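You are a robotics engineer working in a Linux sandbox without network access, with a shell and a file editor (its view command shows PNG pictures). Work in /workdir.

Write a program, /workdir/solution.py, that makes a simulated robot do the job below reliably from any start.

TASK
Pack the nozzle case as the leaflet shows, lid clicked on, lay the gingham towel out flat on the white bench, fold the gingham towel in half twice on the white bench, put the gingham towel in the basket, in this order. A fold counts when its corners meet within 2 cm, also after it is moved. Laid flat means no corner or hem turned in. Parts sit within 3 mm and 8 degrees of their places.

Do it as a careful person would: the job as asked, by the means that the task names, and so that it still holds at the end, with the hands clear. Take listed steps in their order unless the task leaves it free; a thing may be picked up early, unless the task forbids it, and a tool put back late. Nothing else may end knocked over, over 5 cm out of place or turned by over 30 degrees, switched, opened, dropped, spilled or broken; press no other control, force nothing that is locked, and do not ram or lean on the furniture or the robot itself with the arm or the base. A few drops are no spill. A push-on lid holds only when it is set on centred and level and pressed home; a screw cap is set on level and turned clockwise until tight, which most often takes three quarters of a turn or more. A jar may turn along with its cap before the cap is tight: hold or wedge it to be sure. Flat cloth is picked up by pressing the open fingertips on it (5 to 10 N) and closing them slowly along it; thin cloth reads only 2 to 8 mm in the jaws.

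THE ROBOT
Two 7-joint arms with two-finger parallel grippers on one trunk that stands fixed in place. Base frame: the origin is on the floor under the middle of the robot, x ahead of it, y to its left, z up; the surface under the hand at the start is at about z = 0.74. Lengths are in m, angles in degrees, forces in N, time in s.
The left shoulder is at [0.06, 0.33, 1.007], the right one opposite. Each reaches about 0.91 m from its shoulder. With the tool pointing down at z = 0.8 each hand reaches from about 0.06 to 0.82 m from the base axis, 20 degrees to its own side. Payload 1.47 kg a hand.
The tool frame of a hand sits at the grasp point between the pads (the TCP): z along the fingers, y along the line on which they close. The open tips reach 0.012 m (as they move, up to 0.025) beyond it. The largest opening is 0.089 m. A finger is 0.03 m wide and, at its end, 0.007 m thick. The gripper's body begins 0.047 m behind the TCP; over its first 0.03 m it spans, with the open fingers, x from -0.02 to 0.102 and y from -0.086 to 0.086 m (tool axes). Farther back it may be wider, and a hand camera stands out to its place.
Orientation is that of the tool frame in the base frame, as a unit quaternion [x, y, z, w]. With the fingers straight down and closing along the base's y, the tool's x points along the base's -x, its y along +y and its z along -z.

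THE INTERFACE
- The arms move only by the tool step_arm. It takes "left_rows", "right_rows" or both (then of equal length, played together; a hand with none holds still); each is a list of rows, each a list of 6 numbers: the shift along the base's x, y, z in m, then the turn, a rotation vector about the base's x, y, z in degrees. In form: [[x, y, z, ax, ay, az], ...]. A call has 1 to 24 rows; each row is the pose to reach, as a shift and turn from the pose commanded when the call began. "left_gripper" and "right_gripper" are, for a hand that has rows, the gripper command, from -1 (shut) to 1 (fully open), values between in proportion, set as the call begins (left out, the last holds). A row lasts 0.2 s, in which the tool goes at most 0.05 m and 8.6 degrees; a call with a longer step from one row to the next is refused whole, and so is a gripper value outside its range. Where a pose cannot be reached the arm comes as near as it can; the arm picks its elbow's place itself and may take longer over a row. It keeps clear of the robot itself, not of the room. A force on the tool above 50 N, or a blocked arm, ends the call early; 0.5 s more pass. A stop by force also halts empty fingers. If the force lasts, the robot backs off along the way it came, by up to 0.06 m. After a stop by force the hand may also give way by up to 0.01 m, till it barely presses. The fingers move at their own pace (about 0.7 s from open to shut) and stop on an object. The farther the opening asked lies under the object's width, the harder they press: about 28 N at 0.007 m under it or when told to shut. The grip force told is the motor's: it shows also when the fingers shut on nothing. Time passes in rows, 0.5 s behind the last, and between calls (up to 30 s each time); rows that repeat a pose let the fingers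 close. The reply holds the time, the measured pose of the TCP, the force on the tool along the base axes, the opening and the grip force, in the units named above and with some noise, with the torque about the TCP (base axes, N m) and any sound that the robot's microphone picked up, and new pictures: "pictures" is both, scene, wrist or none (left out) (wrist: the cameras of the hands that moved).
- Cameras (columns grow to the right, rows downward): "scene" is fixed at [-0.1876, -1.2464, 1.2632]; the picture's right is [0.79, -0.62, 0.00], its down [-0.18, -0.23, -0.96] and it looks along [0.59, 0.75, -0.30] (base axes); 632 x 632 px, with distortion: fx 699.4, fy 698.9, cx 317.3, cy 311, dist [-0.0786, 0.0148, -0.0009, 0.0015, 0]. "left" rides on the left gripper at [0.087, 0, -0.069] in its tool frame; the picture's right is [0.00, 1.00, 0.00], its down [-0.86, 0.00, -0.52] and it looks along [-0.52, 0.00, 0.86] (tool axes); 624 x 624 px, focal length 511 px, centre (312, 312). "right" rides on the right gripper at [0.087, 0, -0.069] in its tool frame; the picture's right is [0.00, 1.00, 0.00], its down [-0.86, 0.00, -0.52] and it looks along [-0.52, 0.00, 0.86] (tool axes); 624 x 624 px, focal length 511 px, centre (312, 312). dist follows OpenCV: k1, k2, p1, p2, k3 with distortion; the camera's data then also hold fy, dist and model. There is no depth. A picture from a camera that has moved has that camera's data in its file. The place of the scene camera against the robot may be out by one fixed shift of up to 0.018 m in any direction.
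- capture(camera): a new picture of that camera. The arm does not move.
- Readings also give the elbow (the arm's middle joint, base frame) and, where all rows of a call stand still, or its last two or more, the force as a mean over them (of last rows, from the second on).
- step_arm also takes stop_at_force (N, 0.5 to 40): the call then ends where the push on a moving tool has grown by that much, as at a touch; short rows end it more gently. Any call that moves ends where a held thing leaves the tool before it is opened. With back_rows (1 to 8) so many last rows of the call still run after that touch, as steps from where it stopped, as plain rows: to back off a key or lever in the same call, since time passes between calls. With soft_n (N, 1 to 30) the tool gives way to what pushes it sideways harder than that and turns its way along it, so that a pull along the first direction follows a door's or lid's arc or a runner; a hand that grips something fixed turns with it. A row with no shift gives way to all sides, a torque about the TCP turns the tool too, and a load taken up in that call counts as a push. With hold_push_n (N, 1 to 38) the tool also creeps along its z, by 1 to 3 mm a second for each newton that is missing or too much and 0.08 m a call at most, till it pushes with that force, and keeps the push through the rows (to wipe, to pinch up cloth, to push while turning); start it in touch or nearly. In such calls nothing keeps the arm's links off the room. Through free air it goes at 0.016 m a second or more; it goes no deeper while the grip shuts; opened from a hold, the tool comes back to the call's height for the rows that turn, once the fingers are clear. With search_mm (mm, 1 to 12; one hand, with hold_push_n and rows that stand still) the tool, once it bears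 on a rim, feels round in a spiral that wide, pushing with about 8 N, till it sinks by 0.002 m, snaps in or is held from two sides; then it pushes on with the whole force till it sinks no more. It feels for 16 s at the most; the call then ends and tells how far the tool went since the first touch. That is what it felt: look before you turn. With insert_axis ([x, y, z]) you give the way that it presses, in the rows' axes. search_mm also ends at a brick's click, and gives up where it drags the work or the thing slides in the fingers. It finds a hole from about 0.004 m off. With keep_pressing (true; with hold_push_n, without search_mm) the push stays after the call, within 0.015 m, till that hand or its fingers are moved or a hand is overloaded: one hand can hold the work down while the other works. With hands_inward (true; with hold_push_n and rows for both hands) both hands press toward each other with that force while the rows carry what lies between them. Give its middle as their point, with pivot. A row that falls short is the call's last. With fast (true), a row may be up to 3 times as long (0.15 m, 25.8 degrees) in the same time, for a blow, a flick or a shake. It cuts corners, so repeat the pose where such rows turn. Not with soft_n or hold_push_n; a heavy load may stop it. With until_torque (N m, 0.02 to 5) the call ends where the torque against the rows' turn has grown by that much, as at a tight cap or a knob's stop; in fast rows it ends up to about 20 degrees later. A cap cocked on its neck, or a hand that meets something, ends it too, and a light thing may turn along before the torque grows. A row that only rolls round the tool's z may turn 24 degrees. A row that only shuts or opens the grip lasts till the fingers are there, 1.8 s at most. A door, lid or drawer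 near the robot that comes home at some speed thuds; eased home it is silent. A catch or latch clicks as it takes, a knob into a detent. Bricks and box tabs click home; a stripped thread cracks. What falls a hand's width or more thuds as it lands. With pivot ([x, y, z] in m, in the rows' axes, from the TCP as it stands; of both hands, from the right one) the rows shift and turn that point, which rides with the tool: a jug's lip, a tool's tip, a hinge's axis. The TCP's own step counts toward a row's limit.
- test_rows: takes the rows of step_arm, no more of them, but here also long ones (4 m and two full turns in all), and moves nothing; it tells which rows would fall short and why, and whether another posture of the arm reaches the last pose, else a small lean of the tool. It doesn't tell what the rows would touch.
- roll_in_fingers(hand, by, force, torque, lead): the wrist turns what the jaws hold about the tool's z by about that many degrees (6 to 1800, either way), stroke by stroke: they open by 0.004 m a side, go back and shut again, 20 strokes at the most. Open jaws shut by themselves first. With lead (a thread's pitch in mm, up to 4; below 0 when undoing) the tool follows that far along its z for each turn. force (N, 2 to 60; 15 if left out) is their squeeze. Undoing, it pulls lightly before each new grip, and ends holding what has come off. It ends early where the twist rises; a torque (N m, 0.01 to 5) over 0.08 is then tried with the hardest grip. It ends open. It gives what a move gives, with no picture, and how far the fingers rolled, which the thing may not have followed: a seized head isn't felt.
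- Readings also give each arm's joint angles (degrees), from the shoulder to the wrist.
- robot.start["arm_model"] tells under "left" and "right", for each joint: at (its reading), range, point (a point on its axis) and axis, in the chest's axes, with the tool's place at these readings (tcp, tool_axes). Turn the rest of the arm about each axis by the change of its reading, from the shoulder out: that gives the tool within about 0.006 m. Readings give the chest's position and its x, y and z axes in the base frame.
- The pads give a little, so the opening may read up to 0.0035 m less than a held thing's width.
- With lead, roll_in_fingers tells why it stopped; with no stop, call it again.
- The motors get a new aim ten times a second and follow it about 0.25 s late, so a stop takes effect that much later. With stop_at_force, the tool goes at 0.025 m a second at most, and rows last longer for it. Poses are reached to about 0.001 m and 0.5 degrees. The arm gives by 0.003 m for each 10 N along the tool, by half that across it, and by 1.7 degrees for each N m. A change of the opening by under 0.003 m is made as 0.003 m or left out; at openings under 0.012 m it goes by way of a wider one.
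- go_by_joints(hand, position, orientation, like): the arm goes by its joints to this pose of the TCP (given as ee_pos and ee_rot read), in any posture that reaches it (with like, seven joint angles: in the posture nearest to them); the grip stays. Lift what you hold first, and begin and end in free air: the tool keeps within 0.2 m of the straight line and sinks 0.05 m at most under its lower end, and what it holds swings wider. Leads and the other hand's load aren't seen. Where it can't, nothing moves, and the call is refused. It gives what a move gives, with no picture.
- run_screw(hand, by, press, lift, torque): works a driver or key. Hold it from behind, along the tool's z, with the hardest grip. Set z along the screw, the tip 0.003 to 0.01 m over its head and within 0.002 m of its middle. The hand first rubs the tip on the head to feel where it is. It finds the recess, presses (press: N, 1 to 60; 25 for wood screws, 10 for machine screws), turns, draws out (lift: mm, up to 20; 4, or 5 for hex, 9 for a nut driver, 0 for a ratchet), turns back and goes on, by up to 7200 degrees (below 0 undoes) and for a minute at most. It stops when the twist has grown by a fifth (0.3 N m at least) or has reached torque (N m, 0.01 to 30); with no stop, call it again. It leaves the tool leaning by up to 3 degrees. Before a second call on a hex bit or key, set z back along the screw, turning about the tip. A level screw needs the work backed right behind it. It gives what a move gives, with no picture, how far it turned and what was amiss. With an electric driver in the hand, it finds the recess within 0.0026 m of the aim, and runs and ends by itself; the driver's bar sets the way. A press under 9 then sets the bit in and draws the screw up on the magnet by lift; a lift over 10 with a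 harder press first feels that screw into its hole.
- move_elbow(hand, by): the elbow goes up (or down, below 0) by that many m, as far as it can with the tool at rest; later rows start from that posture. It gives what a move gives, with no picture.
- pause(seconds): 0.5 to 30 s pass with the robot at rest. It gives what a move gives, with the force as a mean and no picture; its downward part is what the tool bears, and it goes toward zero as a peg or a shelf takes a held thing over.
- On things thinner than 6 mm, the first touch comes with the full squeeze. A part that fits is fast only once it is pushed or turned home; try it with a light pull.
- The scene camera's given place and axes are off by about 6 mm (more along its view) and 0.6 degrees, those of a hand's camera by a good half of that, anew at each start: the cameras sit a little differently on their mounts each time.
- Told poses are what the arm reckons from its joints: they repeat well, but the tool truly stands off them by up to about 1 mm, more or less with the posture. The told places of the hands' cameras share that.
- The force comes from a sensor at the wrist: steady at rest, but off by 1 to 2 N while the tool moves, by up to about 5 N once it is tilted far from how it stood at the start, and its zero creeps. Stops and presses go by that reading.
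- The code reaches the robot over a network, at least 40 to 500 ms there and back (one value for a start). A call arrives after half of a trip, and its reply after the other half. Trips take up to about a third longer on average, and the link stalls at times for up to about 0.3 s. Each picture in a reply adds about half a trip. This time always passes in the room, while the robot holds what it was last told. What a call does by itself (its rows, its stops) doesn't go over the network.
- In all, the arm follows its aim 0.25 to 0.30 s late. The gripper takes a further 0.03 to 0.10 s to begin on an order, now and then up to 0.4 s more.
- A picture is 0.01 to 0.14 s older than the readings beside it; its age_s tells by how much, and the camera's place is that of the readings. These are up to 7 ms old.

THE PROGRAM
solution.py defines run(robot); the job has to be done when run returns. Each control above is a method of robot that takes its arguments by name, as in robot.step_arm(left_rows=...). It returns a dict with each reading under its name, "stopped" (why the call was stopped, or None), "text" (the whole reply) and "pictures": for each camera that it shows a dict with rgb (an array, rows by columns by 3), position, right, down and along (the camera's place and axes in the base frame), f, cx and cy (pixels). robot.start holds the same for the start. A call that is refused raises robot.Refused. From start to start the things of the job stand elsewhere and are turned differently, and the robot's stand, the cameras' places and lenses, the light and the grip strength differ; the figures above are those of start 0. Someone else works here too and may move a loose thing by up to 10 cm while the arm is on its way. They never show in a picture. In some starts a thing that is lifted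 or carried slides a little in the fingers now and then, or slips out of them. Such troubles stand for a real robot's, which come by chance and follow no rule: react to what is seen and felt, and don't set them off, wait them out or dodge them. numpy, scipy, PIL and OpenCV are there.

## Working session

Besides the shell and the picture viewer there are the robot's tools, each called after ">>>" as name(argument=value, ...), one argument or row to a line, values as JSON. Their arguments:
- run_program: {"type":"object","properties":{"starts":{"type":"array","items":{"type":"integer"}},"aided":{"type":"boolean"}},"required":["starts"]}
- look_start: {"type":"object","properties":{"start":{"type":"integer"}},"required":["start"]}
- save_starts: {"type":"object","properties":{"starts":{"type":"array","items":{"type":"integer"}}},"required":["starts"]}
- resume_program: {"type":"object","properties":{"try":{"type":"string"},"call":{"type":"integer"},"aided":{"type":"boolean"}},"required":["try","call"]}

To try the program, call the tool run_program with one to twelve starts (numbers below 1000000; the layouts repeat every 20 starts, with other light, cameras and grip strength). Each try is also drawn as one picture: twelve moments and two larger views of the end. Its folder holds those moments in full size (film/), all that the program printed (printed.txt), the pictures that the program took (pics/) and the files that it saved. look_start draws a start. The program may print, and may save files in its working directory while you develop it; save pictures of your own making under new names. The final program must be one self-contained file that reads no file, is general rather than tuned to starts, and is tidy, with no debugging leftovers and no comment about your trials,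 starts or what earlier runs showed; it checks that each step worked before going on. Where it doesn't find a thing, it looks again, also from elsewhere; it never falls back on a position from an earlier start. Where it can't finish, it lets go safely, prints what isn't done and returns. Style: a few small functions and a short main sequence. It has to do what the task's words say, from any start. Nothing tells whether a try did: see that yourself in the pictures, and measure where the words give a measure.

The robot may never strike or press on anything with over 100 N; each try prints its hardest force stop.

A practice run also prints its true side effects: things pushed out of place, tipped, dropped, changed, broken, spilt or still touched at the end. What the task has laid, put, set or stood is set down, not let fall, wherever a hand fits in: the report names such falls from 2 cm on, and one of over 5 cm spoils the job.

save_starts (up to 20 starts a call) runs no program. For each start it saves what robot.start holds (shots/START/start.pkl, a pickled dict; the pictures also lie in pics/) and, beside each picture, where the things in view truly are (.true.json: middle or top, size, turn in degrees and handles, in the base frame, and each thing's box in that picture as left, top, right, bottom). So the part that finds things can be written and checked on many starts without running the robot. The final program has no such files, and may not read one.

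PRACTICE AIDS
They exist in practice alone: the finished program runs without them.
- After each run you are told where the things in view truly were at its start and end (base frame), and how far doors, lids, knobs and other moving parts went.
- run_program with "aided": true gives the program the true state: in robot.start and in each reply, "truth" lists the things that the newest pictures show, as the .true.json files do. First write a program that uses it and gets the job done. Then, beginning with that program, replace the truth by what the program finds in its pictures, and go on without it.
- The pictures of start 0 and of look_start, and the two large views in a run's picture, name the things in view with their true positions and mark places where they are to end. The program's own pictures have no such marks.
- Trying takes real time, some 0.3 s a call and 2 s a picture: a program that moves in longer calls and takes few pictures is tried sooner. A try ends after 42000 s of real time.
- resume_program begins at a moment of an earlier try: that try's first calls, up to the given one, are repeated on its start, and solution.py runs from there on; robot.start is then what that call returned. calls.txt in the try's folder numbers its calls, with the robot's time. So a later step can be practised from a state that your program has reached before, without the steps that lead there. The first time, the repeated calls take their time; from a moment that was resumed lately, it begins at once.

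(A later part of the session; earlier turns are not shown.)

>>> run_program(
  starts=[906,907,918,913,914,912,916,904,910,902,901,911],
  aided=true,
)

```text
start 906: the program ran to its end; ended at 471 s after 268 calls; force stops 0; side effects: none; picture: runs/024_start906/film.png
truly, at the start (base frame, m): nozzle case middle [0.503, -0.208, 0.76], turned -94.0 degrees; large piping nozzle middle [0.423, -0.138, 0.764], turned -94.0 degrees; large piping nozzle middle [0.355, -0.177, 0.764], turned -94.0 degrees; large piping nozzle middle [0.417, -0.224, 0.764], turned -94.0 degrees; large piping nozzle middle [0.35, -0.263, 0.764], turned -94.0 degrees; small piping nozzle middle [0.358, -0.134, 0.759], turned -94.0 degrees; small piping nozzle middle [0.42, -0.181, 0.759], turned -94.0 degrees; small piping nozzle middle [0.352, -0.22, 0.759], turned -94.0 degrees; small piping nozzle middle [0.415, -0.267, 0.759], turned -94.0 degrees; nozzle case lid middle [0.588, -0.213, 0.769], turned -94.0 degrees; gingham towel middle [0.454, 0.123, 0.762], its own corners [[0.441, 0.147, 0.741], [0.523, 0.0, 0.745], [0.374, 0.018, 0.741], [0.417, 0.293, 0.761]], 21% lying open; white bench top [0.596, 0.145, 0.74], turned -90.0 degrees; basket top [0.476, 0.564, 0.745], turned -90.0 degrees; draining tray middle [0.464, -0.205, 0.744], turned -94.0 degrees; nozzle leaflet middle [0.773, 0.165, 0.873], turned -100.0 degrees
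truly, at the end (base frame, m): nozzle case middle [0.511, -0.203, 0.76], turned -93.0 degrees; large piping nozzle middle [0.525, -0.148, 0.776], turned -88.0 degrees; large piping nozzle middle [0.522, -0.222, 0.776], turned -90.0 degrees; large piping nozzle middle [0.52, -0.259, 0.776], turned -93.0 degrees; large piping nozzle middle [0.523, -0.185, 0.776], turned -96.0 degrees; small piping nozzle middle [0.498, -0.184, 0.771], turned -92.0 degrees; small piping nozzle middle [0.494, -0.258, 0.771], turned -92.0 degrees; small piping nozzle middle [0.499, -0.147, 0.771], turned -93.0 degrees; small piping nozzle middle [0.496, -0.221, 0.771], turned -93.0 degrees; nozzle case lid middle [0.511, -0.203, 0.776], turned -93.0 degrees; gingham towel middle [0.453, 0.185, 0.748], its own corners [[0.577, 0.101, 0.742], [0.582, 0.119, 0.745], [0.577, 0.23, 0.742], [0.572, 0.229, 0.741]], 28% lying open; white bench top [0.596, 0.145, 0.74], turned -90.0 degrees; nozzle leaflet middle [0.773, 0.165, 0.873], turned -100.0 degrees; draining tray middle [0.467, -0.204, 0.744], turned -93.0 degrees; basket middle [0.476, 0.564, 0.762], turned -90.0 degrees
Stopped: a pose was out of reach. Not done: fold it twice, put it in the basket.

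start 907: the program ran to its end; ended at 650 s after 386 calls; force stops 0; side effects: none; picture: runs/024_start907/film.png
truly, at the start (base frame, m): nozzle case middle [0.501, -0.234, 0.76], turned -92.0 degrees; large piping nozzle middle [0.418, -0.167, 0.764], turned -92.0 degrees; large piping nozzle middle [0.352, -0.208, 0.764], turned -92.0 degrees; large piping nozzle middle [0.415, -0.253, 0.764], turned -92.0 degrees; large piping nozzle middle [0.349, -0.294, 0.764], turned -92.0 degrees; small piping nozzle middle [0.353, -0.165, 0.759], turned -92.0 degrees; small piping nozzle middle [0.417, -0.21, 0.759], turned -92.0 degrees; small piping nozzle middle [0.35, -0.251, 0.759], turned -92.0 degrees; small piping nozzle middle [0.414, -0.296, 0.759], turned -92.0 degrees; nozzle case lid middle [0.586, -0.237, 0.769], turned -92.0 degrees; gingham towel middle [0.454, 0.123, 0.762], its own corners [[0.441, 0.147, 0.741], [0.523, 0.0, 0.745], [0.374, 0.018, 0.741], [0.417, 0.293, 0.761]], 21% lying open; white bench top [0.596, 0.145, 0.74], turned -90.0 degrees; draining tray middle [0.461, -0.233, 0.744], turned -92.0 degrees; nozzle leaflet middle [0.778, 0.161, 0.873], turned -90.0 degrees
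truly, at the end (base frame, m): nozzle case middle [0.505, -0.228, 0.76], turned -91.0 degrees; large piping nozzle middle [0.518, -0.172, 0.776], turned -93.0 degrees; large piping nozzle middle [0.517, -0.209, 0.776], turned -95.0 degrees; large piping nozzle middle [0.515, -0.283, 0.776], turned -92.0 degrees; large piping nozzle middle [0.516, -0.245, 0.776], turned -88.0 degrees; small piping nozzle middle [0.491, -0.209, 0.771], turned -92.0 degrees; small piping nozzle middle [0.489, -0.245, 0.771], turned -92.0 degrees; small piping nozzle middle [0.492, -0.172, 0.771], turned -92.0 degrees; small piping nozzle middle [0.489, -0.282, 0.771], turned -93.0 degrees; nozzle case lid middle [0.505, -0.228, 0.776], turned -92.0 degrees; gingham towel middle [0.432, 0.049, 0.742], its own corners [[0.547, -0.112, 0.741], [0.551, -0.104, 0.742], [0.546, 0.21, 0.744], [0.541, 0.204, 0.741]], 50% lying open; white bench top [0.596, 0.145, 0.74], turned -90.0 degrees; draining tray middle [0.462, -0.229, 0.744], turned -92.0 degrees; basket middle [0.471, 0.506, 0.762], turned -98.0 degrees
Stopped: a pose was out of reach. Not done: fold it twice, put it in the basket.

start 918: the program ran to its end; ended at 456 s after 264 calls; force stops 0; side effects: nz towel is still touched; picture: runs/024_start918/film.png
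truly, at the start (base frame, m): nozzle case middle [0.45, -0.24, 0.76], turned -89.0 degrees; large piping nozzle middle [0.365, -0.176, 0.764], turned -89.0 degrees; large piping nozzle middle [0.3, -0.22, 0.764], turned -89.0 degrees; large piping nozzle middle [0.366, -0.262, 0.764], turned -89.0 degrees; large piping nozzle middle [0.301, -0.306, 0.764], turned -89.0 degrees; small piping nozzle middle [0.3, -0.177, 0.759], turned -89.0 degrees; small piping nozzle middle [0.365, -0.219, 0.759], turned -89.0 degrees; small piping nozzle middle [0.301, -0.263, 0.759], turned -89.0 degrees; small piping nozzle middle [0.366, -0.305, 0.759], turned -89.0 degrees; nozzle case lid middle [0.535, -0.239, 0.769], turned -89.0 degrees; gingham towel middle [0.404, 0.123, 0.762], its own corners [[0.391, 0.147, 0.741], [0.473, 0.0, 0.745], [0.324, 0.018, 0.741], [0.367, 0.293, 0.761]], 21% lying open; white bench top [0.546, 0.145, 0.74], turned -90.0 degrees; basket top [0.413, 0.528, 0.745], turned -89.0 degrees; draining tray middle [0.41, -0.24, 0.744], turned -89.0 degrees; nozzle leaflet middle [0.714, 0.114, 0.873], turned -99.0 degrees
truly, at the end (base frame, m): nozzle case middle [0.457, -0.238, 0.76], turned -89.0 degrees; large piping nozzle middle [0.469, -0.183, 0.776], turned -84.0 degrees; large piping nozzle middle [0.47, -0.294, 0.776], turned -89.0 degrees; large piping nozzle middle [0.469, -0.219, 0.776], turned -89.0 degrees; large piping nozzle middle [0.469, -0.256, 0.776], turned -90.0 degrees; small piping nozzle middle [0.444, -0.293, 0.771], turned -90.0 degrees; small piping nozzle middle [0.442, -0.219, 0.771], turned -90.0 degrees; small piping nozzle middle [0.443, -0.258, 0.771], turned -90.0 degrees; small piping nozzle middle [0.443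, -0.183, 0.771], turned -89.0 degrees; nozzle case lid middle [0.457, -0.238, 0.776], turned -89.0 degrees; gingham towel middle [0.386, 0.064, 0.742], its own corners [[0.497, -0.095, 0.741], [0.501, -0.09, 0.744], [0.497, 0.226, 0.741], [0.5, 0.22, 0.741]], 52% lying open; white bench top [0.546, 0.145, 0.74], turned -90.0 degrees; basket top [0.413, 0.528, 0.745], turned -89.0 degrees; draining tray middle [0.413, -0.239, 0.744], turned -89.0 degrees; basket middle [0.413, 0.528, 0.762], turned -89.0 degrees; nozzle leaflet middle [0.714, 0.114, 0.873], turned -99.0 degrees
Stopped: a pose was out of reach. Not done: fold it twice, put it in the basket.

start 913: the program ran to its end; ended at 442 s after 249 calls; force stops 0; side effects: pressed on wallx- with the arm or base; picture: runs/024_start913/film.png
truly, at the start (base frame, m): nozzle case middle [0.453, -0.385, 0.76], turned -93.0 degrees; large piping nozzle middle [0.372, -0.316, 0.764], turned -93.0 degrees; large piping nozzle middle [0.305, -0.355, 0.764], turned -93.0 degrees; large piping nozzle middle [0.367, -0.402, 0.764], turned -93.0 degrees; large piping nozzle middle [0.3, -0.441, 0.764], turned -93.0 degrees; small piping nozzle middle [0.307, -0.312, 0.759], turned -93.0 degrees; small piping nozzle middle [0.37, -0.359, 0.759], turned -93.0 degrees; small piping nozzle middle [0.302, -0.398, 0.759], turned -93.0 degrees; small piping nozzle middle [0.365, -0.445, 0.759], turned -93.0 degrees; nozzle case lid middle [0.538, -0.39, 0.769], turned -93.0 degrees; gingham towel middle [0.404, -0.027, 0.762], its own corners [[0.391, -0.003, 0.741], [0.473, -0.15, 0.745], [0.324, -0.132, 0.741], [0.367, 0.143, 0.761]], 21% lying open; white bench top [0.546, -0.005, 0.74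], turned -90.0 degrees; draining tray middle [0.413, -0.383, 0.744], turned -93.0 degrees; nozzle leaflet middle [0.716, -0.041, 0.873], turned -84.0 degrees
truly, at the end (base frame, m): nozzle case middle [0.459, -0.384, 0.76], turned -93.0 degrees; large piping nozzle middle [0.474, -0.33, 0.776], turned -93.0 degrees; large piping nozzle middle [0.469, -0.403, 0.776], turned -94.0 degrees; large piping nozzle middle [0.467, -0.44, 0.776], turned -93.0 degrees; large piping nozzle middle [0.472, -0.366, 0.776], turned -88.0 degrees; small piping nozzle middle [0.444, -0.402, 0.771], turned -93.0 degrees; small piping nozzle middle [0.446, -0.365, 0.771], turned -93.0 degrees; small piping nozzle middle [0.442, -0.438, 0.771], turned -93.0 degrees; small piping nozzle middle [0.448, -0.328, 0.771], turned -93.0 degrees; nozzle case lid middle [0.459, -0.384, 0.776], turned -93.0 degrees; gingham towel middle [0.382, -0.019, 0.741], its own corners [[0.224, 0.218, 0.741], [0.226, -0.251, 0.741], [0.536, -0.259, 0.744], [0.534, 0.212, 0.756]], 99% lying open; white bench top [0.546, -0.005, 0.74], turned -90.0 degrees; basket top [0.399, 0.371, 0.745], turned -89.0 degrees; basket middle [0.399, 0.371, 0.762], turned -89.0 degrees; draining tray middle [0.415, -0.383, 0.744], turned -93.0 degrees
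Stopped: stopped in row 1 (left hand): the arm was blocked (forearm on something outside); the commanded pose is now the measured one. Not done: lay the towel flat, fold it twice, put it in the basket.

start 914: the program ran to its end; ended at 584 s after 304 calls; force stops 0; side effects: none; picture: runs/024_start914/film.png
truly, at the start (base frame, m): nozzle case middle [0.651, -0.28, 0.76], turned -90.0 degrees; large piping nozzle middle [0.566, -0.216, 0.764], turned -90.0 degrees; large piping nozzle middle [0.501, -0.259, 0.764], turned -90.0 degrees; large piping nozzle middle [0.566, -0.302, 0.764], turned -90.0 degrees; large piping nozzle middle [0.501, -0.345, 0.764], turned -90.0 degrees; small piping nozzle middle [0.501, -0.216, 0.759], turned -90.0 degrees; small piping nozzle middle [0.566, -0.259, 0.759], turned -90.0 degrees; small piping nozzle middle [0.501, -0.302, 0.759], turned -90.0 degrees; small piping nozzle middle [0.566, -0.345, 0.759], turned -90.0 degrees; nozzle case lid middle [0.736, -0.28, 0.769], turned -90.0 degrees; gingham towel middle [0.604, 0.073, 0.762], its own corners [[0.591, 0.097, 0.741], [0.673, -0.05, 0.745], [0.524, -0.032, 0.741], [0.567, 0.243, 0.761]], 21% lying open; white bench top [0.746, 0.095, 0.74], turned -90.0 degrees; draining tray middle [0.611, -0.28, 0.744], turned -90.0 degrees
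truly, at the end (base frame, m): nozzle case middle [0.661, -0.275, 0.76], turned -90.0 degrees; large piping nozzle middle [0.672, -0.219, 0.776], turned -88.0 degrees; large piping nozzle middle [0.672, -0.256, 0.776], turned -83.0 degrees; large piping nozzle middle [0.673, -0.33, 0.776], turned -90.0 degrees; small piping nozzle middle [0.647, -0.256, 0.771], turned -88.0 degrees; small piping nozzle middle [0.646, -0.293, 0.771], turned -88.0 degrees; small piping nozzle middle [0.647, -0.331, 0.771], turned -90.0 degrees; nozzle case lid middle [0.661, -0.275, 0.776], turned -90.0 degrees; gingham towel middle [0.591, 0.485, 0.748], its own corners [[0.701, 0.403, 0.757], [0.704, 0.41, 0.757], [0.694, 0.404, 0.748], [0.698, 0.405, 0.755]], 26% lying open; white bench top [0.746, 0.095, 0.74], turned -90.0 degrees; basket top [0.591, 0.501, 0.745], turned -88.0 degrees; draining tray middle [0.615, -0.279, 0.744], turned -90.0 degrees; basket middle [0.591, 0.501, 0.762], turned -88.0 degrees
The case is packed and shut, and the towel lies folded in the basket.

start 912: the program ran to its end; ended at 505 s after 317 calls; force stops 0; side effects: none; picture: runs/024_start912/film.png
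truly, at the start (base frame, m): nozzle case middle [0.605, -0.347, 0.76], turned -91.0 degrees; large piping nozzle middle [0.521, -0.281, 0.764], turned -91.0 degrees; large piping nozzle middle [0.455, -0.323, 0.764], turned -91.0 degrees; large piping nozzle middle [0.52, -0.367, 0.764], turned -91.0 degrees; large piping nozzle middle [0.454, -0.409, 0.764], turned -91.0 degrees; small piping nozzle middle [0.456, -0.28, 0.759], turned -91.0 degrees; small piping nozzle middle [0.52, -0.324, 0.759], turned -91.0 degrees; small piping nozzle middle [0.455, -0.366, 0.759], turned -91.0 degrees; small piping nozzle middle [0.519, -0.41, 0.759], turned -91.0 degrees; nozzle case lid middle [0.69, -0.348, 0.769], turned -91.0 degrees; gingham towel middle [0.554, -0.027, 0.762], its own corners [[0.541, -0.003, 0.741], [0.623, -0.15, 0.745], [0.474, -0.132, 0.741], [0.517, 0.143, 0.761]], 21% lying open; white bench top [0.696, -0.005, 0.74], turned -90.0 degrees; draining tray middle [0.565, -0.346, 0.744], turned -91.0 degrees; nozzle leaflet middle [0.863, -0.004, 0.873], turned -85.0 degrees; basket middle [0.534, 0.402, 0.762], turned -83.0 degrees
truly, at the end (base frame, m): nozzle case middle [0.61, -0.347, 0.76], turned -89.0 degrees; large piping nozzle middle [0.621, -0.291, 0.776], turned -88.0 degrees; large piping nozzle middle [0.622, -0.364, 0.776], turned -84.0 degrees; large piping nozzle middle [0.622, -0.327, 0.776], turned -86.0 degrees; large piping nozzle middle [0.622, -0.402, 0.776], turned -90.0 degrees; small piping nozzle middle [0.595, -0.291, 0.771], turned -91.0 degrees; small piping nozzle middle [0.596, -0.329, 0.771], turned -90.0 degrees; small piping nozzle middle [0.597, -0.402, 0.771], turned -91.0 degrees; small piping nozzle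 middle [0.597, -0.365, 0.771], turned -90.0 degrees; nozzle case lid middle [0.61, -0.347, 0.776], turned -89.0 degrees; gingham towel middle [0.532, 0.382, 0.749], its own corners [[0.648, 0.316, 0.746], [0.644, 0.313, 0.75], [0.648, 0.312, 0.755], [0.646, 0.318, 0.763]], 25% lying open; white bench top [0.696, -0.005, 0.74], turned -90.0 degrees; basket top [0.534, 0.407, 0.745], turned -83.0 degrees; draining tray middle [0.567, -0.349, 0.744], turned -90.0 degrees; basket middle [0.534, 0.407, 0.762], turned -83.0 degrees
The case is packed and shut, and the towel lies folded in the basket.

start 916: the program ran to its end; ended at 543 s after 337 calls; force stops 0; side effects: none; picture: runs/024_start916/film.png
truly, at the start (base frame, m): nozzle case middle [0.601, -0.38, 0.76], turned -90.0 degrees; large piping nozzle middle [0.516, -0.316, 0.764], turned -90.0 degrees; large piping nozzle middle [0.451, -0.359, 0.764], turned -90.0 degrees; large piping nozzle middle [0.516, -0.402, 0.764], turned -90.0 degrees; large piping nozzle middle [0.451, -0.445, 0.764], turned -90.0 degrees; small piping nozzle middle [0.451, -0.316, 0.759], turned -90.0 degrees; small piping nozzle middle [0.516, -0.359, 0.759], turned -90.0 degrees; small piping nozzle middle [0.451, -0.402, 0.759], turned -90.0 degrees; small piping nozzle middle [0.516, -0.445, 0.759], turned -90.0 degrees; nozzle case lid middle [0.686, -0.38, 0.769], turned -90.0 degrees; gingham towel middle [0.554, -0.027, 0.762], its own corners [[0.541, -0.003, 0.741], [0.623, -0.15, 0.745], [0.474, -0.132, 0.741], [0.517, 0.143, 0.761]], 21% lying open; white bench top [0.696, -0.005, 0.74], turned -90.0 degrees; basket top [0.541, 0.351, 0.745], turned -99.0 degrees
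truly, at the end (base frame, m): nozzle case middle [0.607, -0.38, 0.76], turned -90.0 degrees; large piping nozzle middle [0.618, -0.324, 0.776], turned -88.0 degrees; large piping nozzle middle [0.619, -0.361, 0.776], turned -84.0 degrees; large piping nozzle middle [0.618, -0.436, 0.776], turned -90.0 degrees; small piping nozzle middle [0.592, -0.324, 0.771], turned -90.0 degrees; small piping nozzle middle [0.593, -0.362, 0.771], turned -90.0 degrees; small piping nozzle middle [0.592, -0.436, 0.771], turned -90.0 degrees; nozzle case lid middle [0.607, -0.38, 0.776], turned -90.0 degrees; gingham towel middle [0.51, 0.3, 0.763], its own corners [[0.639, 0.251, 0.746], [0.54, 0.234, 0.753], [0.499, 0.151, 0.741], [0.627, 0.255, 0.756]], 28% lying open; white bench top [0.696, -0.005, 0.74], turned -90.0 degrees; draining tray middle [0.563, -0.38, 0.744], turned -90.0 degrees; basket middle [0.541, 0.353, 0.762], turned -99.0 degrees; nozzle leaflet middle [0.901, -0.041, 0.873], turned -83.0 degrees; purple t-shirt middle [0.858, 0.381, 0.776], its own corners (two of the hem, then the upper outer ends) [[0.862, 0.301, 0.745], [0.855, 0.374, 0.745], [0.959, 0.425, 0.745], [0.78, 0.328, 0.745]], the middle of its top edge [0.886, 0.464, 0.749], 20% lying open
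Stopped: the towel does not lie folded on the bench or in the basket. Not done: put it in the basket.

start 904: the program ran to its end; ended at 512 s after 309 calls; force stops 0; side effects: none; picture: runs/024_start904/film.png
truly, at the start (base frame, m): nozzle case middle [0.503, -0.43, 0.76], turned -88.0 degrees; large piping nozzle middle [0.416, -0.369, 0.764], turned -88.0 degrees; large piping nozzle middle [0.353, -0.414, 0.764], turned -88.0 degrees; large piping nozzle middle [0.419, -0.455, 0.764], turned -88.0 degrees; large piping nozzle middle [0.356, -0.5, 0.764], turned -88.0 degrees; small piping nozzle middle [0.351, -0.371, 0.759], turned -88.0 degrees; small piping nozzle middle [0.418, -0.412, 0.759], turned -88.0 degrees; small piping nozzle middle [0.354, -0.457, 0.759], turned -88.0 degrees; small piping nozzle middle [0.421, -0.498, 0.759], turned -88.0 degrees; nozzle case lid middle [0.588, -0.427, 0.769], turned -88.0 degrees; gingham towel middle [0.454, -0.077, 0.762], its own corners [[0.441, -0.053, 0.741], [0.523, -0.2, 0.745], [0.374, -0.182, 0.741], [0.417, 0.093, 0.761]], 21% lying open; white bench top [0.596, -0.055, 0.74], turned -90.0 degrees; basket top [0.484, 0.351, 0.745], turned -87.0 degrees; draining tray middle [0.463, -0.432, 0.744], turned -88.0 degrees; nozzle leaflet middle [0.756, -0.03, 0.873], turned -81.0 degrees
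truly, at the end (base frame, m): nozzle case middle [0.51, -0.429, 0.76], turned -87.0 degrees; large piping nozzle middle [0.519, -0.372, 0.776], turned -82.0 degrees; large piping nozzle middle [0.521, -0.409, 0.776], turned -87.0 degrees; large piping nozzle middle [0.523, -0.446, 0.776], turned -83.0 degrees; small piping nozzle middle [0.494, -0.374, 0.771], turned -88.0 degrees; small piping nozzle middle [0.495, -0.411, 0.771], turned -88.0 degrees; small piping nozzle middle [0.497, -0.447, 0.771], turned -88.0 degrees; nozzle case lid middle [0.51, -0.429, 0.776], turned -87.0 degrees; gingham towel middle [0.48, 0.339, 0.749], its own corners [[0.596, 0.272, 0.746], [0.593, 0.26, 0.749], [0.592, 0.261, 0.754], [0.587, 0.269, 0.759]], 26% lying open; basket top [0.484, 0.351, 0.745], turned -87.0 degrees; draining tray middle [0.466, -0.432, 0.744], turned -88.0 degrees; basket middle [0.484, 0.351, 0.762], turned -87.0 degrees
The case is packed and shut, and the towel lies folded in the basket.

start 910: the program ran to its end; ended at 1400 s after 626 calls; force stops 0; side effects: none; picture: runs/024_start910/film.png
truly, at the start (base frame, m): nozzle case middle [0.554, -0.278, 0.76], turned -92.0 degrees; large piping nozzle middle [0.472, -0.21, 0.764], turned -92.0 degrees; large piping nozzle middle [0.405, -0.25, 0.764], turned -92.0 degrees; large piping nozzle middle [0.468, -0.296, 0.764], turned -92.0 degrees; large piping nozzle middle [0.402, -0.336, 0.764], turned -92.0 degrees; small piping nozzle middle [0.407, -0.207, 0.759], turned -92.0 degrees; small piping nozzle middle [0.47, -0.253, 0.759], turned -92.0 degrees; small piping nozzle middle [0.403, -0.293, 0.759], turned -92.0 degrees; small piping nozzle middle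 [0.466, -0.338, 0.759], turned -92.0 degrees; nozzle case lid middle [0.639, -0.281, 0.769], turned -92.0 degrees; gingham towel middle [0.504, 0.073, 0.762], its own corners [[0.491, 0.098, 0.741], [0.573, -0.05, 0.745], [0.424, -0.032, 0.741], [0.467, 0.243, 0.761]], 21% lying open; white bench top [0.646, 0.095, 0.74], turned -90.0 degrees; draining tray middle [0.514, -0.276, 0.744], turned -92.0 degrees; basket middle [0.479, 0.448, 0.762], turned -85.0 degrees; nozzle leaflet middle [0.805, 0.079, 0.873], turned -83.0 degrees
truly, at the end (base frame, m): nozzle case middle [0.562, -0.268, 0.76], turned -93.0 degrees; large piping nozzle middle [0.576, -0.213, 0.776], turned -91.0 degrees; large piping nozzle middle [0.574, -0.25, 0.776], turned -91.0 degrees; large piping nozzle middle [0.572, -0.286, 0.776], turned -92.0 degrees; large piping nozzle middle [0.571, -0.324, 0.776], turned -93.0 degrees; small piping nozzle middle [0.55, -0.212, 0.771], turned -92.0 degrees; small piping nozzle middle [0.549, -0.249, 0.771], turned -92.0 degrees; small piping nozzle middle [0.547, -0.285, 0.771], turned -93.0 degrees; small piping nozzle middle [0.545, -0.322, 0.771], turned -92.0 degrees; nozzle case lid middle [0.562, -0.268, 0.776], turned -93.0 degrees; gingham towel middle [0.494, 0.082, 0.741], its own corners [[0.651, 0.316, 0.749], [0.634, -0.137, 0.759], [0.353, -0.155, 0.758], [0.341, 0.306, 0.741]], 99% lying open; white bench top [0.646, 0.095, 0.74], turned -90.0 degrees; basket top [0.479, 0.449, 0.745], turned -85.0 degrees; draining tray middle [0.518, -0.268, 0.744], turned -93.0 degrees; basket middle [0.479, 0.449, 0.762], turned -85.0 degrees; nozzle leaflet middle [0.805, 0.079, 0.873], turned -83.0 degrees
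Stopped: the towel does not lie flat. Not done: lay the towel flat, fold it twice, put it in the basket.

start 902: the program ran to its end; ended at 484 s after 308 calls; force stops 0; side effects: none; picture: runs/024_start902/film.png
truly, at the start (base frame, m): nozzle case middle [0.554, -0.355, 0.76], turned -86.0 degrees; large piping nozzle middle [0.465, -0.297, 0.764], turned -86.0 degrees; large piping nozzle middle [0.403, -0.344, 0.764], turned -86.0 degrees; large piping nozzle middle [0.471, -0.382, 0.764], turned -86.0 degrees; large piping nozzle middle [0.409, -0.43, 0.764], turned -86.0 degrees; small piping nozzle middle [0.4, -0.301, 0.759], turned -86.0 degrees; small piping nozzle middle [0.468, -0.34, 0.759], turned -86.0 degrees; small piping nozzle middle [0.406, -0.387, 0.759], turned -86.0 degrees; small piping nozzle middle [0.474, -0.425, 0.759], turned -86.0 degrees; nozzle case lid middle [0.639, -0.349, 0.769], turned -86.0 degrees; gingham towel middle [0.504, 0.023, 0.762], its own corners [[0.491, 0.047, 0.741], [0.573, -0.1, 0.745], [0.424, -0.082, 0.741], [0.467, 0.193, 0.761]], 21% lying open; white bench top [0.646, 0.045, 0.74], turned -90.0 degrees; draining tray middle [0.515, -0.358, 0.744], turned -86.0 degrees
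truly, at the end (base frame, m): nozzle case middle [0.561, -0.351, 0.76], turned -86.0 degrees; large piping nozzle middle [0.57, -0.331, 0.776], turned -83.0 degrees; large piping nozzle middle [0.573, -0.368, 0.776], turned -82.0 degrees; large piping nozzle middle [0.576, -0.406, 0.776], turned -85.0 degrees; small piping nozzle middle [0.55, -0.407, 0.771], turned -86.0 degrees; small piping nozzle middle [0.547, -0.371, 0.771], turned -86.0 degrees; nozzle case lid middle [0.561, -0.351, 0.776], turned -86.0 degrees; gingham towel middle [0.488, 0.38, 0.749], its own corners [[0.608, 0.323, 0.746], [0.608, 0.319, 0.747], [0.608, 0.318, 0.758], [0.605, 0.326, 0.763]], 26% lying open; basket top [0.489, 0.399, 0.745], turned -79.0 degrees; draining tray middle [0.516, -0.355, 0.744], turned -86.0 degrees; basket middle [0.489, 0.399, 0.762], turned -79.0 degrees
The case is packed and shut, and the towel lies folded in the basket.

start 901: the program ran to its end; ended at 624 s after 384 calls; force stops 0; side effects: none; picture: runs/024_start901/film.png
truly, at the start (base frame, m): nozzle case middle [0.554, -0.339, 0.76], turned -91.0 degrees; large piping nozzle middle [0.471, -0.272, 0.764], turned -91.0 degrees; large piping nozzle middle [0.405, -0.314, 0.764], turned -91.0 degrees; large piping nozzle middle [0.469, -0.358, 0.764], turned -91.0 degrees; large piping nozzle middle [0.402, -0.4, 0.764], turned -91.0 degrees; small piping nozzle middle [0.406, -0.271, 0.759], turned -91.0 degrees; small piping nozzle middle [0.47, -0.315, 0.759], turned -91.0 degrees; small piping nozzle middle [0.404, -0.357, 0.759], turned -91.0 degrees; small piping nozzle middle [0.467, -0.401, 0.759], turned -91.0 degrees; nozzle case lid middle [0.639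, -0.341, 0.769], turned -91.0 degrees; gingham towel middle [0.504, 0.023, 0.762], its own corners [[0.491, 0.047, 0.741], [0.573, -0.1, 0.745], [0.424, -0.082, 0.741], [0.467, 0.193, 0.761]], 21% lying open; white bench top [0.646, 0.045, 0.74], turned -90.0 degrees; draining tray middle [0.514, -0.338, 0.744], turned -91.0 degrees; nozzle leaflet middle [0.842, 0.038, 0.873], turned -80.0 degrees
truly, at the end (base frame, m): nozzle case middle [0.56, -0.337, 0.76], turned -91.0 degrees; large piping nozzle middle [0.572, -0.281, 0.776], turned -88.0 degrees; large piping nozzle middle [0.571, -0.355, 0.776], turned -90.0 degrees; large piping nozzle middle [0.571, -0.393, 0.776], turned -91.0 degrees; small piping nozzle middle [0.545, -0.354, 0.771], turned -92.0 degrees; small piping nozzle middle [0.547, -0.282, 0.771], turned -92.0 degrees; small piping nozzle middle [0.544, -0.392, 0.771], turned -91.0 degrees; nozzle case lid middle [0.56, -0.337, 0.776], turned -91.0 degrees; gingham towel middle [0.494, 0.439, 0.751], its own corners [[0.591, 0.35, 0.77], [0.601, 0.36, 0.766], [0.597, 0.354, 0.753], [0.577, 0.364, 0.752]], 24% lying open; white bench top [0.646, 0.045, 0.74], turned -90.0 degrees; basket top [0.504, 0.462, 0.745], turned -90.0 degrees; draining tray middle [0.517, -0.337, 0.744], turned -91.0 degrees; basket middle [0.504, 0.462, 0.762], turned -90.0 degrees
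The case is packed and shut, and the towel lies folded in the basket.

start 911: the program ran to its end; ended at 692 s after 421 calls; force stops 0; side effects: none; picture: runs/024_start911/film.png
truly, at the start (base frame, m): nozzle case middle [0.501, -0.28, 0.76], turned -90.0 degrees; large piping nozzle middle [0.416, -0.216, 0.764], turned -90.0 degrees; large piping nozzle middle [0.351, -0.259, 0.764], turned -90.0 degrees; large piping nozzle middle [0.416, -0.302, 0.764], turned -90.0 degrees; large piping nozzle middle [0.351, -0.345, 0.764], turned -90.0 degrees; small piping nozzle middle [0.351, -0.216, 0.759], turned -90.0 degrees; small piping nozzle middle [0.416, -0.259, 0.759], turned -90.0 degrees; small piping nozzle middle [0.351, -0.302, 0.759], turned -90.0 degrees; small piping nozzle middle [0.416, -0.345, 0.759], turned -90.0 degrees; nozzle case lid middle [0.586, -0.28, 0.769], turned -90.0 degrees; gingham towel middle [0.454, 0.073, 0.762], its own corners [[0.441, 0.097, 0.741], [0.523, -0.05, 0.745], [0.374, -0.032, 0.741], [0.417, 0.243, 0.761]], 21% lying open; white bench top [0.596, 0.095, 0.74], turned -90.0 degrees; basket top [0.441, 0.454, 0.745], turned -99.0 degrees; draining tray middle [0.461, -0.28, 0.744], turned -90.0 degrees; nozzle leaflet middle [0.78, 0.11, 0.873], turned -105.0 degrees; basket middle [0.441, 0.454, 0.762], turned -99.0 degrees
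truly, at the end (base frame, m): nozzle case middle [0.511, -0.276, 0.76], turned -89.0 degrees; large piping nozzle middle [0.522, -0.219, 0.776], turned -85.0 degrees; large piping nozzle middle [0.522, -0.256, 0.776], turned -87.0 degrees; large piping nozzle middle [0.523, -0.293, 0.776], turned -87.0 degrees; large piping nozzle middle [0.524, -0.331, 0.776], turned -90.0 degrees; small piping nozzle middle [0.496, -0.221, 0.771], turned -90.0 degrees; small piping nozzle middle [0.498, -0.331, 0.771], turned -90.0 degrees; small piping nozzle middle [0.497, -0.258, 0.771], turned -90.0 degrees; small piping nozzle middle [0.497, -0.295, 0.771], turned -89.0 degrees; nozzle case lid middle [0.511, -0.276, 0.776], turned -89.0 degrees; gingham towel middle [0.411, 0.431, 0.755], its own corners [[0.467, 0.335, 0.805], [0.485, 0.334, 0.779], [0.441, 0.331, 0.793], [0.452, 0.338, 0.8]], 23% lying open; white bench top [0.596, 0.095, 0.74], turned -90.0 degrees; draining tray middle [0.465, -0.279, 0.744], turned -90.0 degrees; basket middle [0.441, 0.455, 0.762], turned -99.0 degrees; nozzle leaflet middle [0.78, 0.11, 0.873], turned -105.0 degrees
Stopped: the towel does not lie folded on the bench or in the basket. Not done: put it in the basket.
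```

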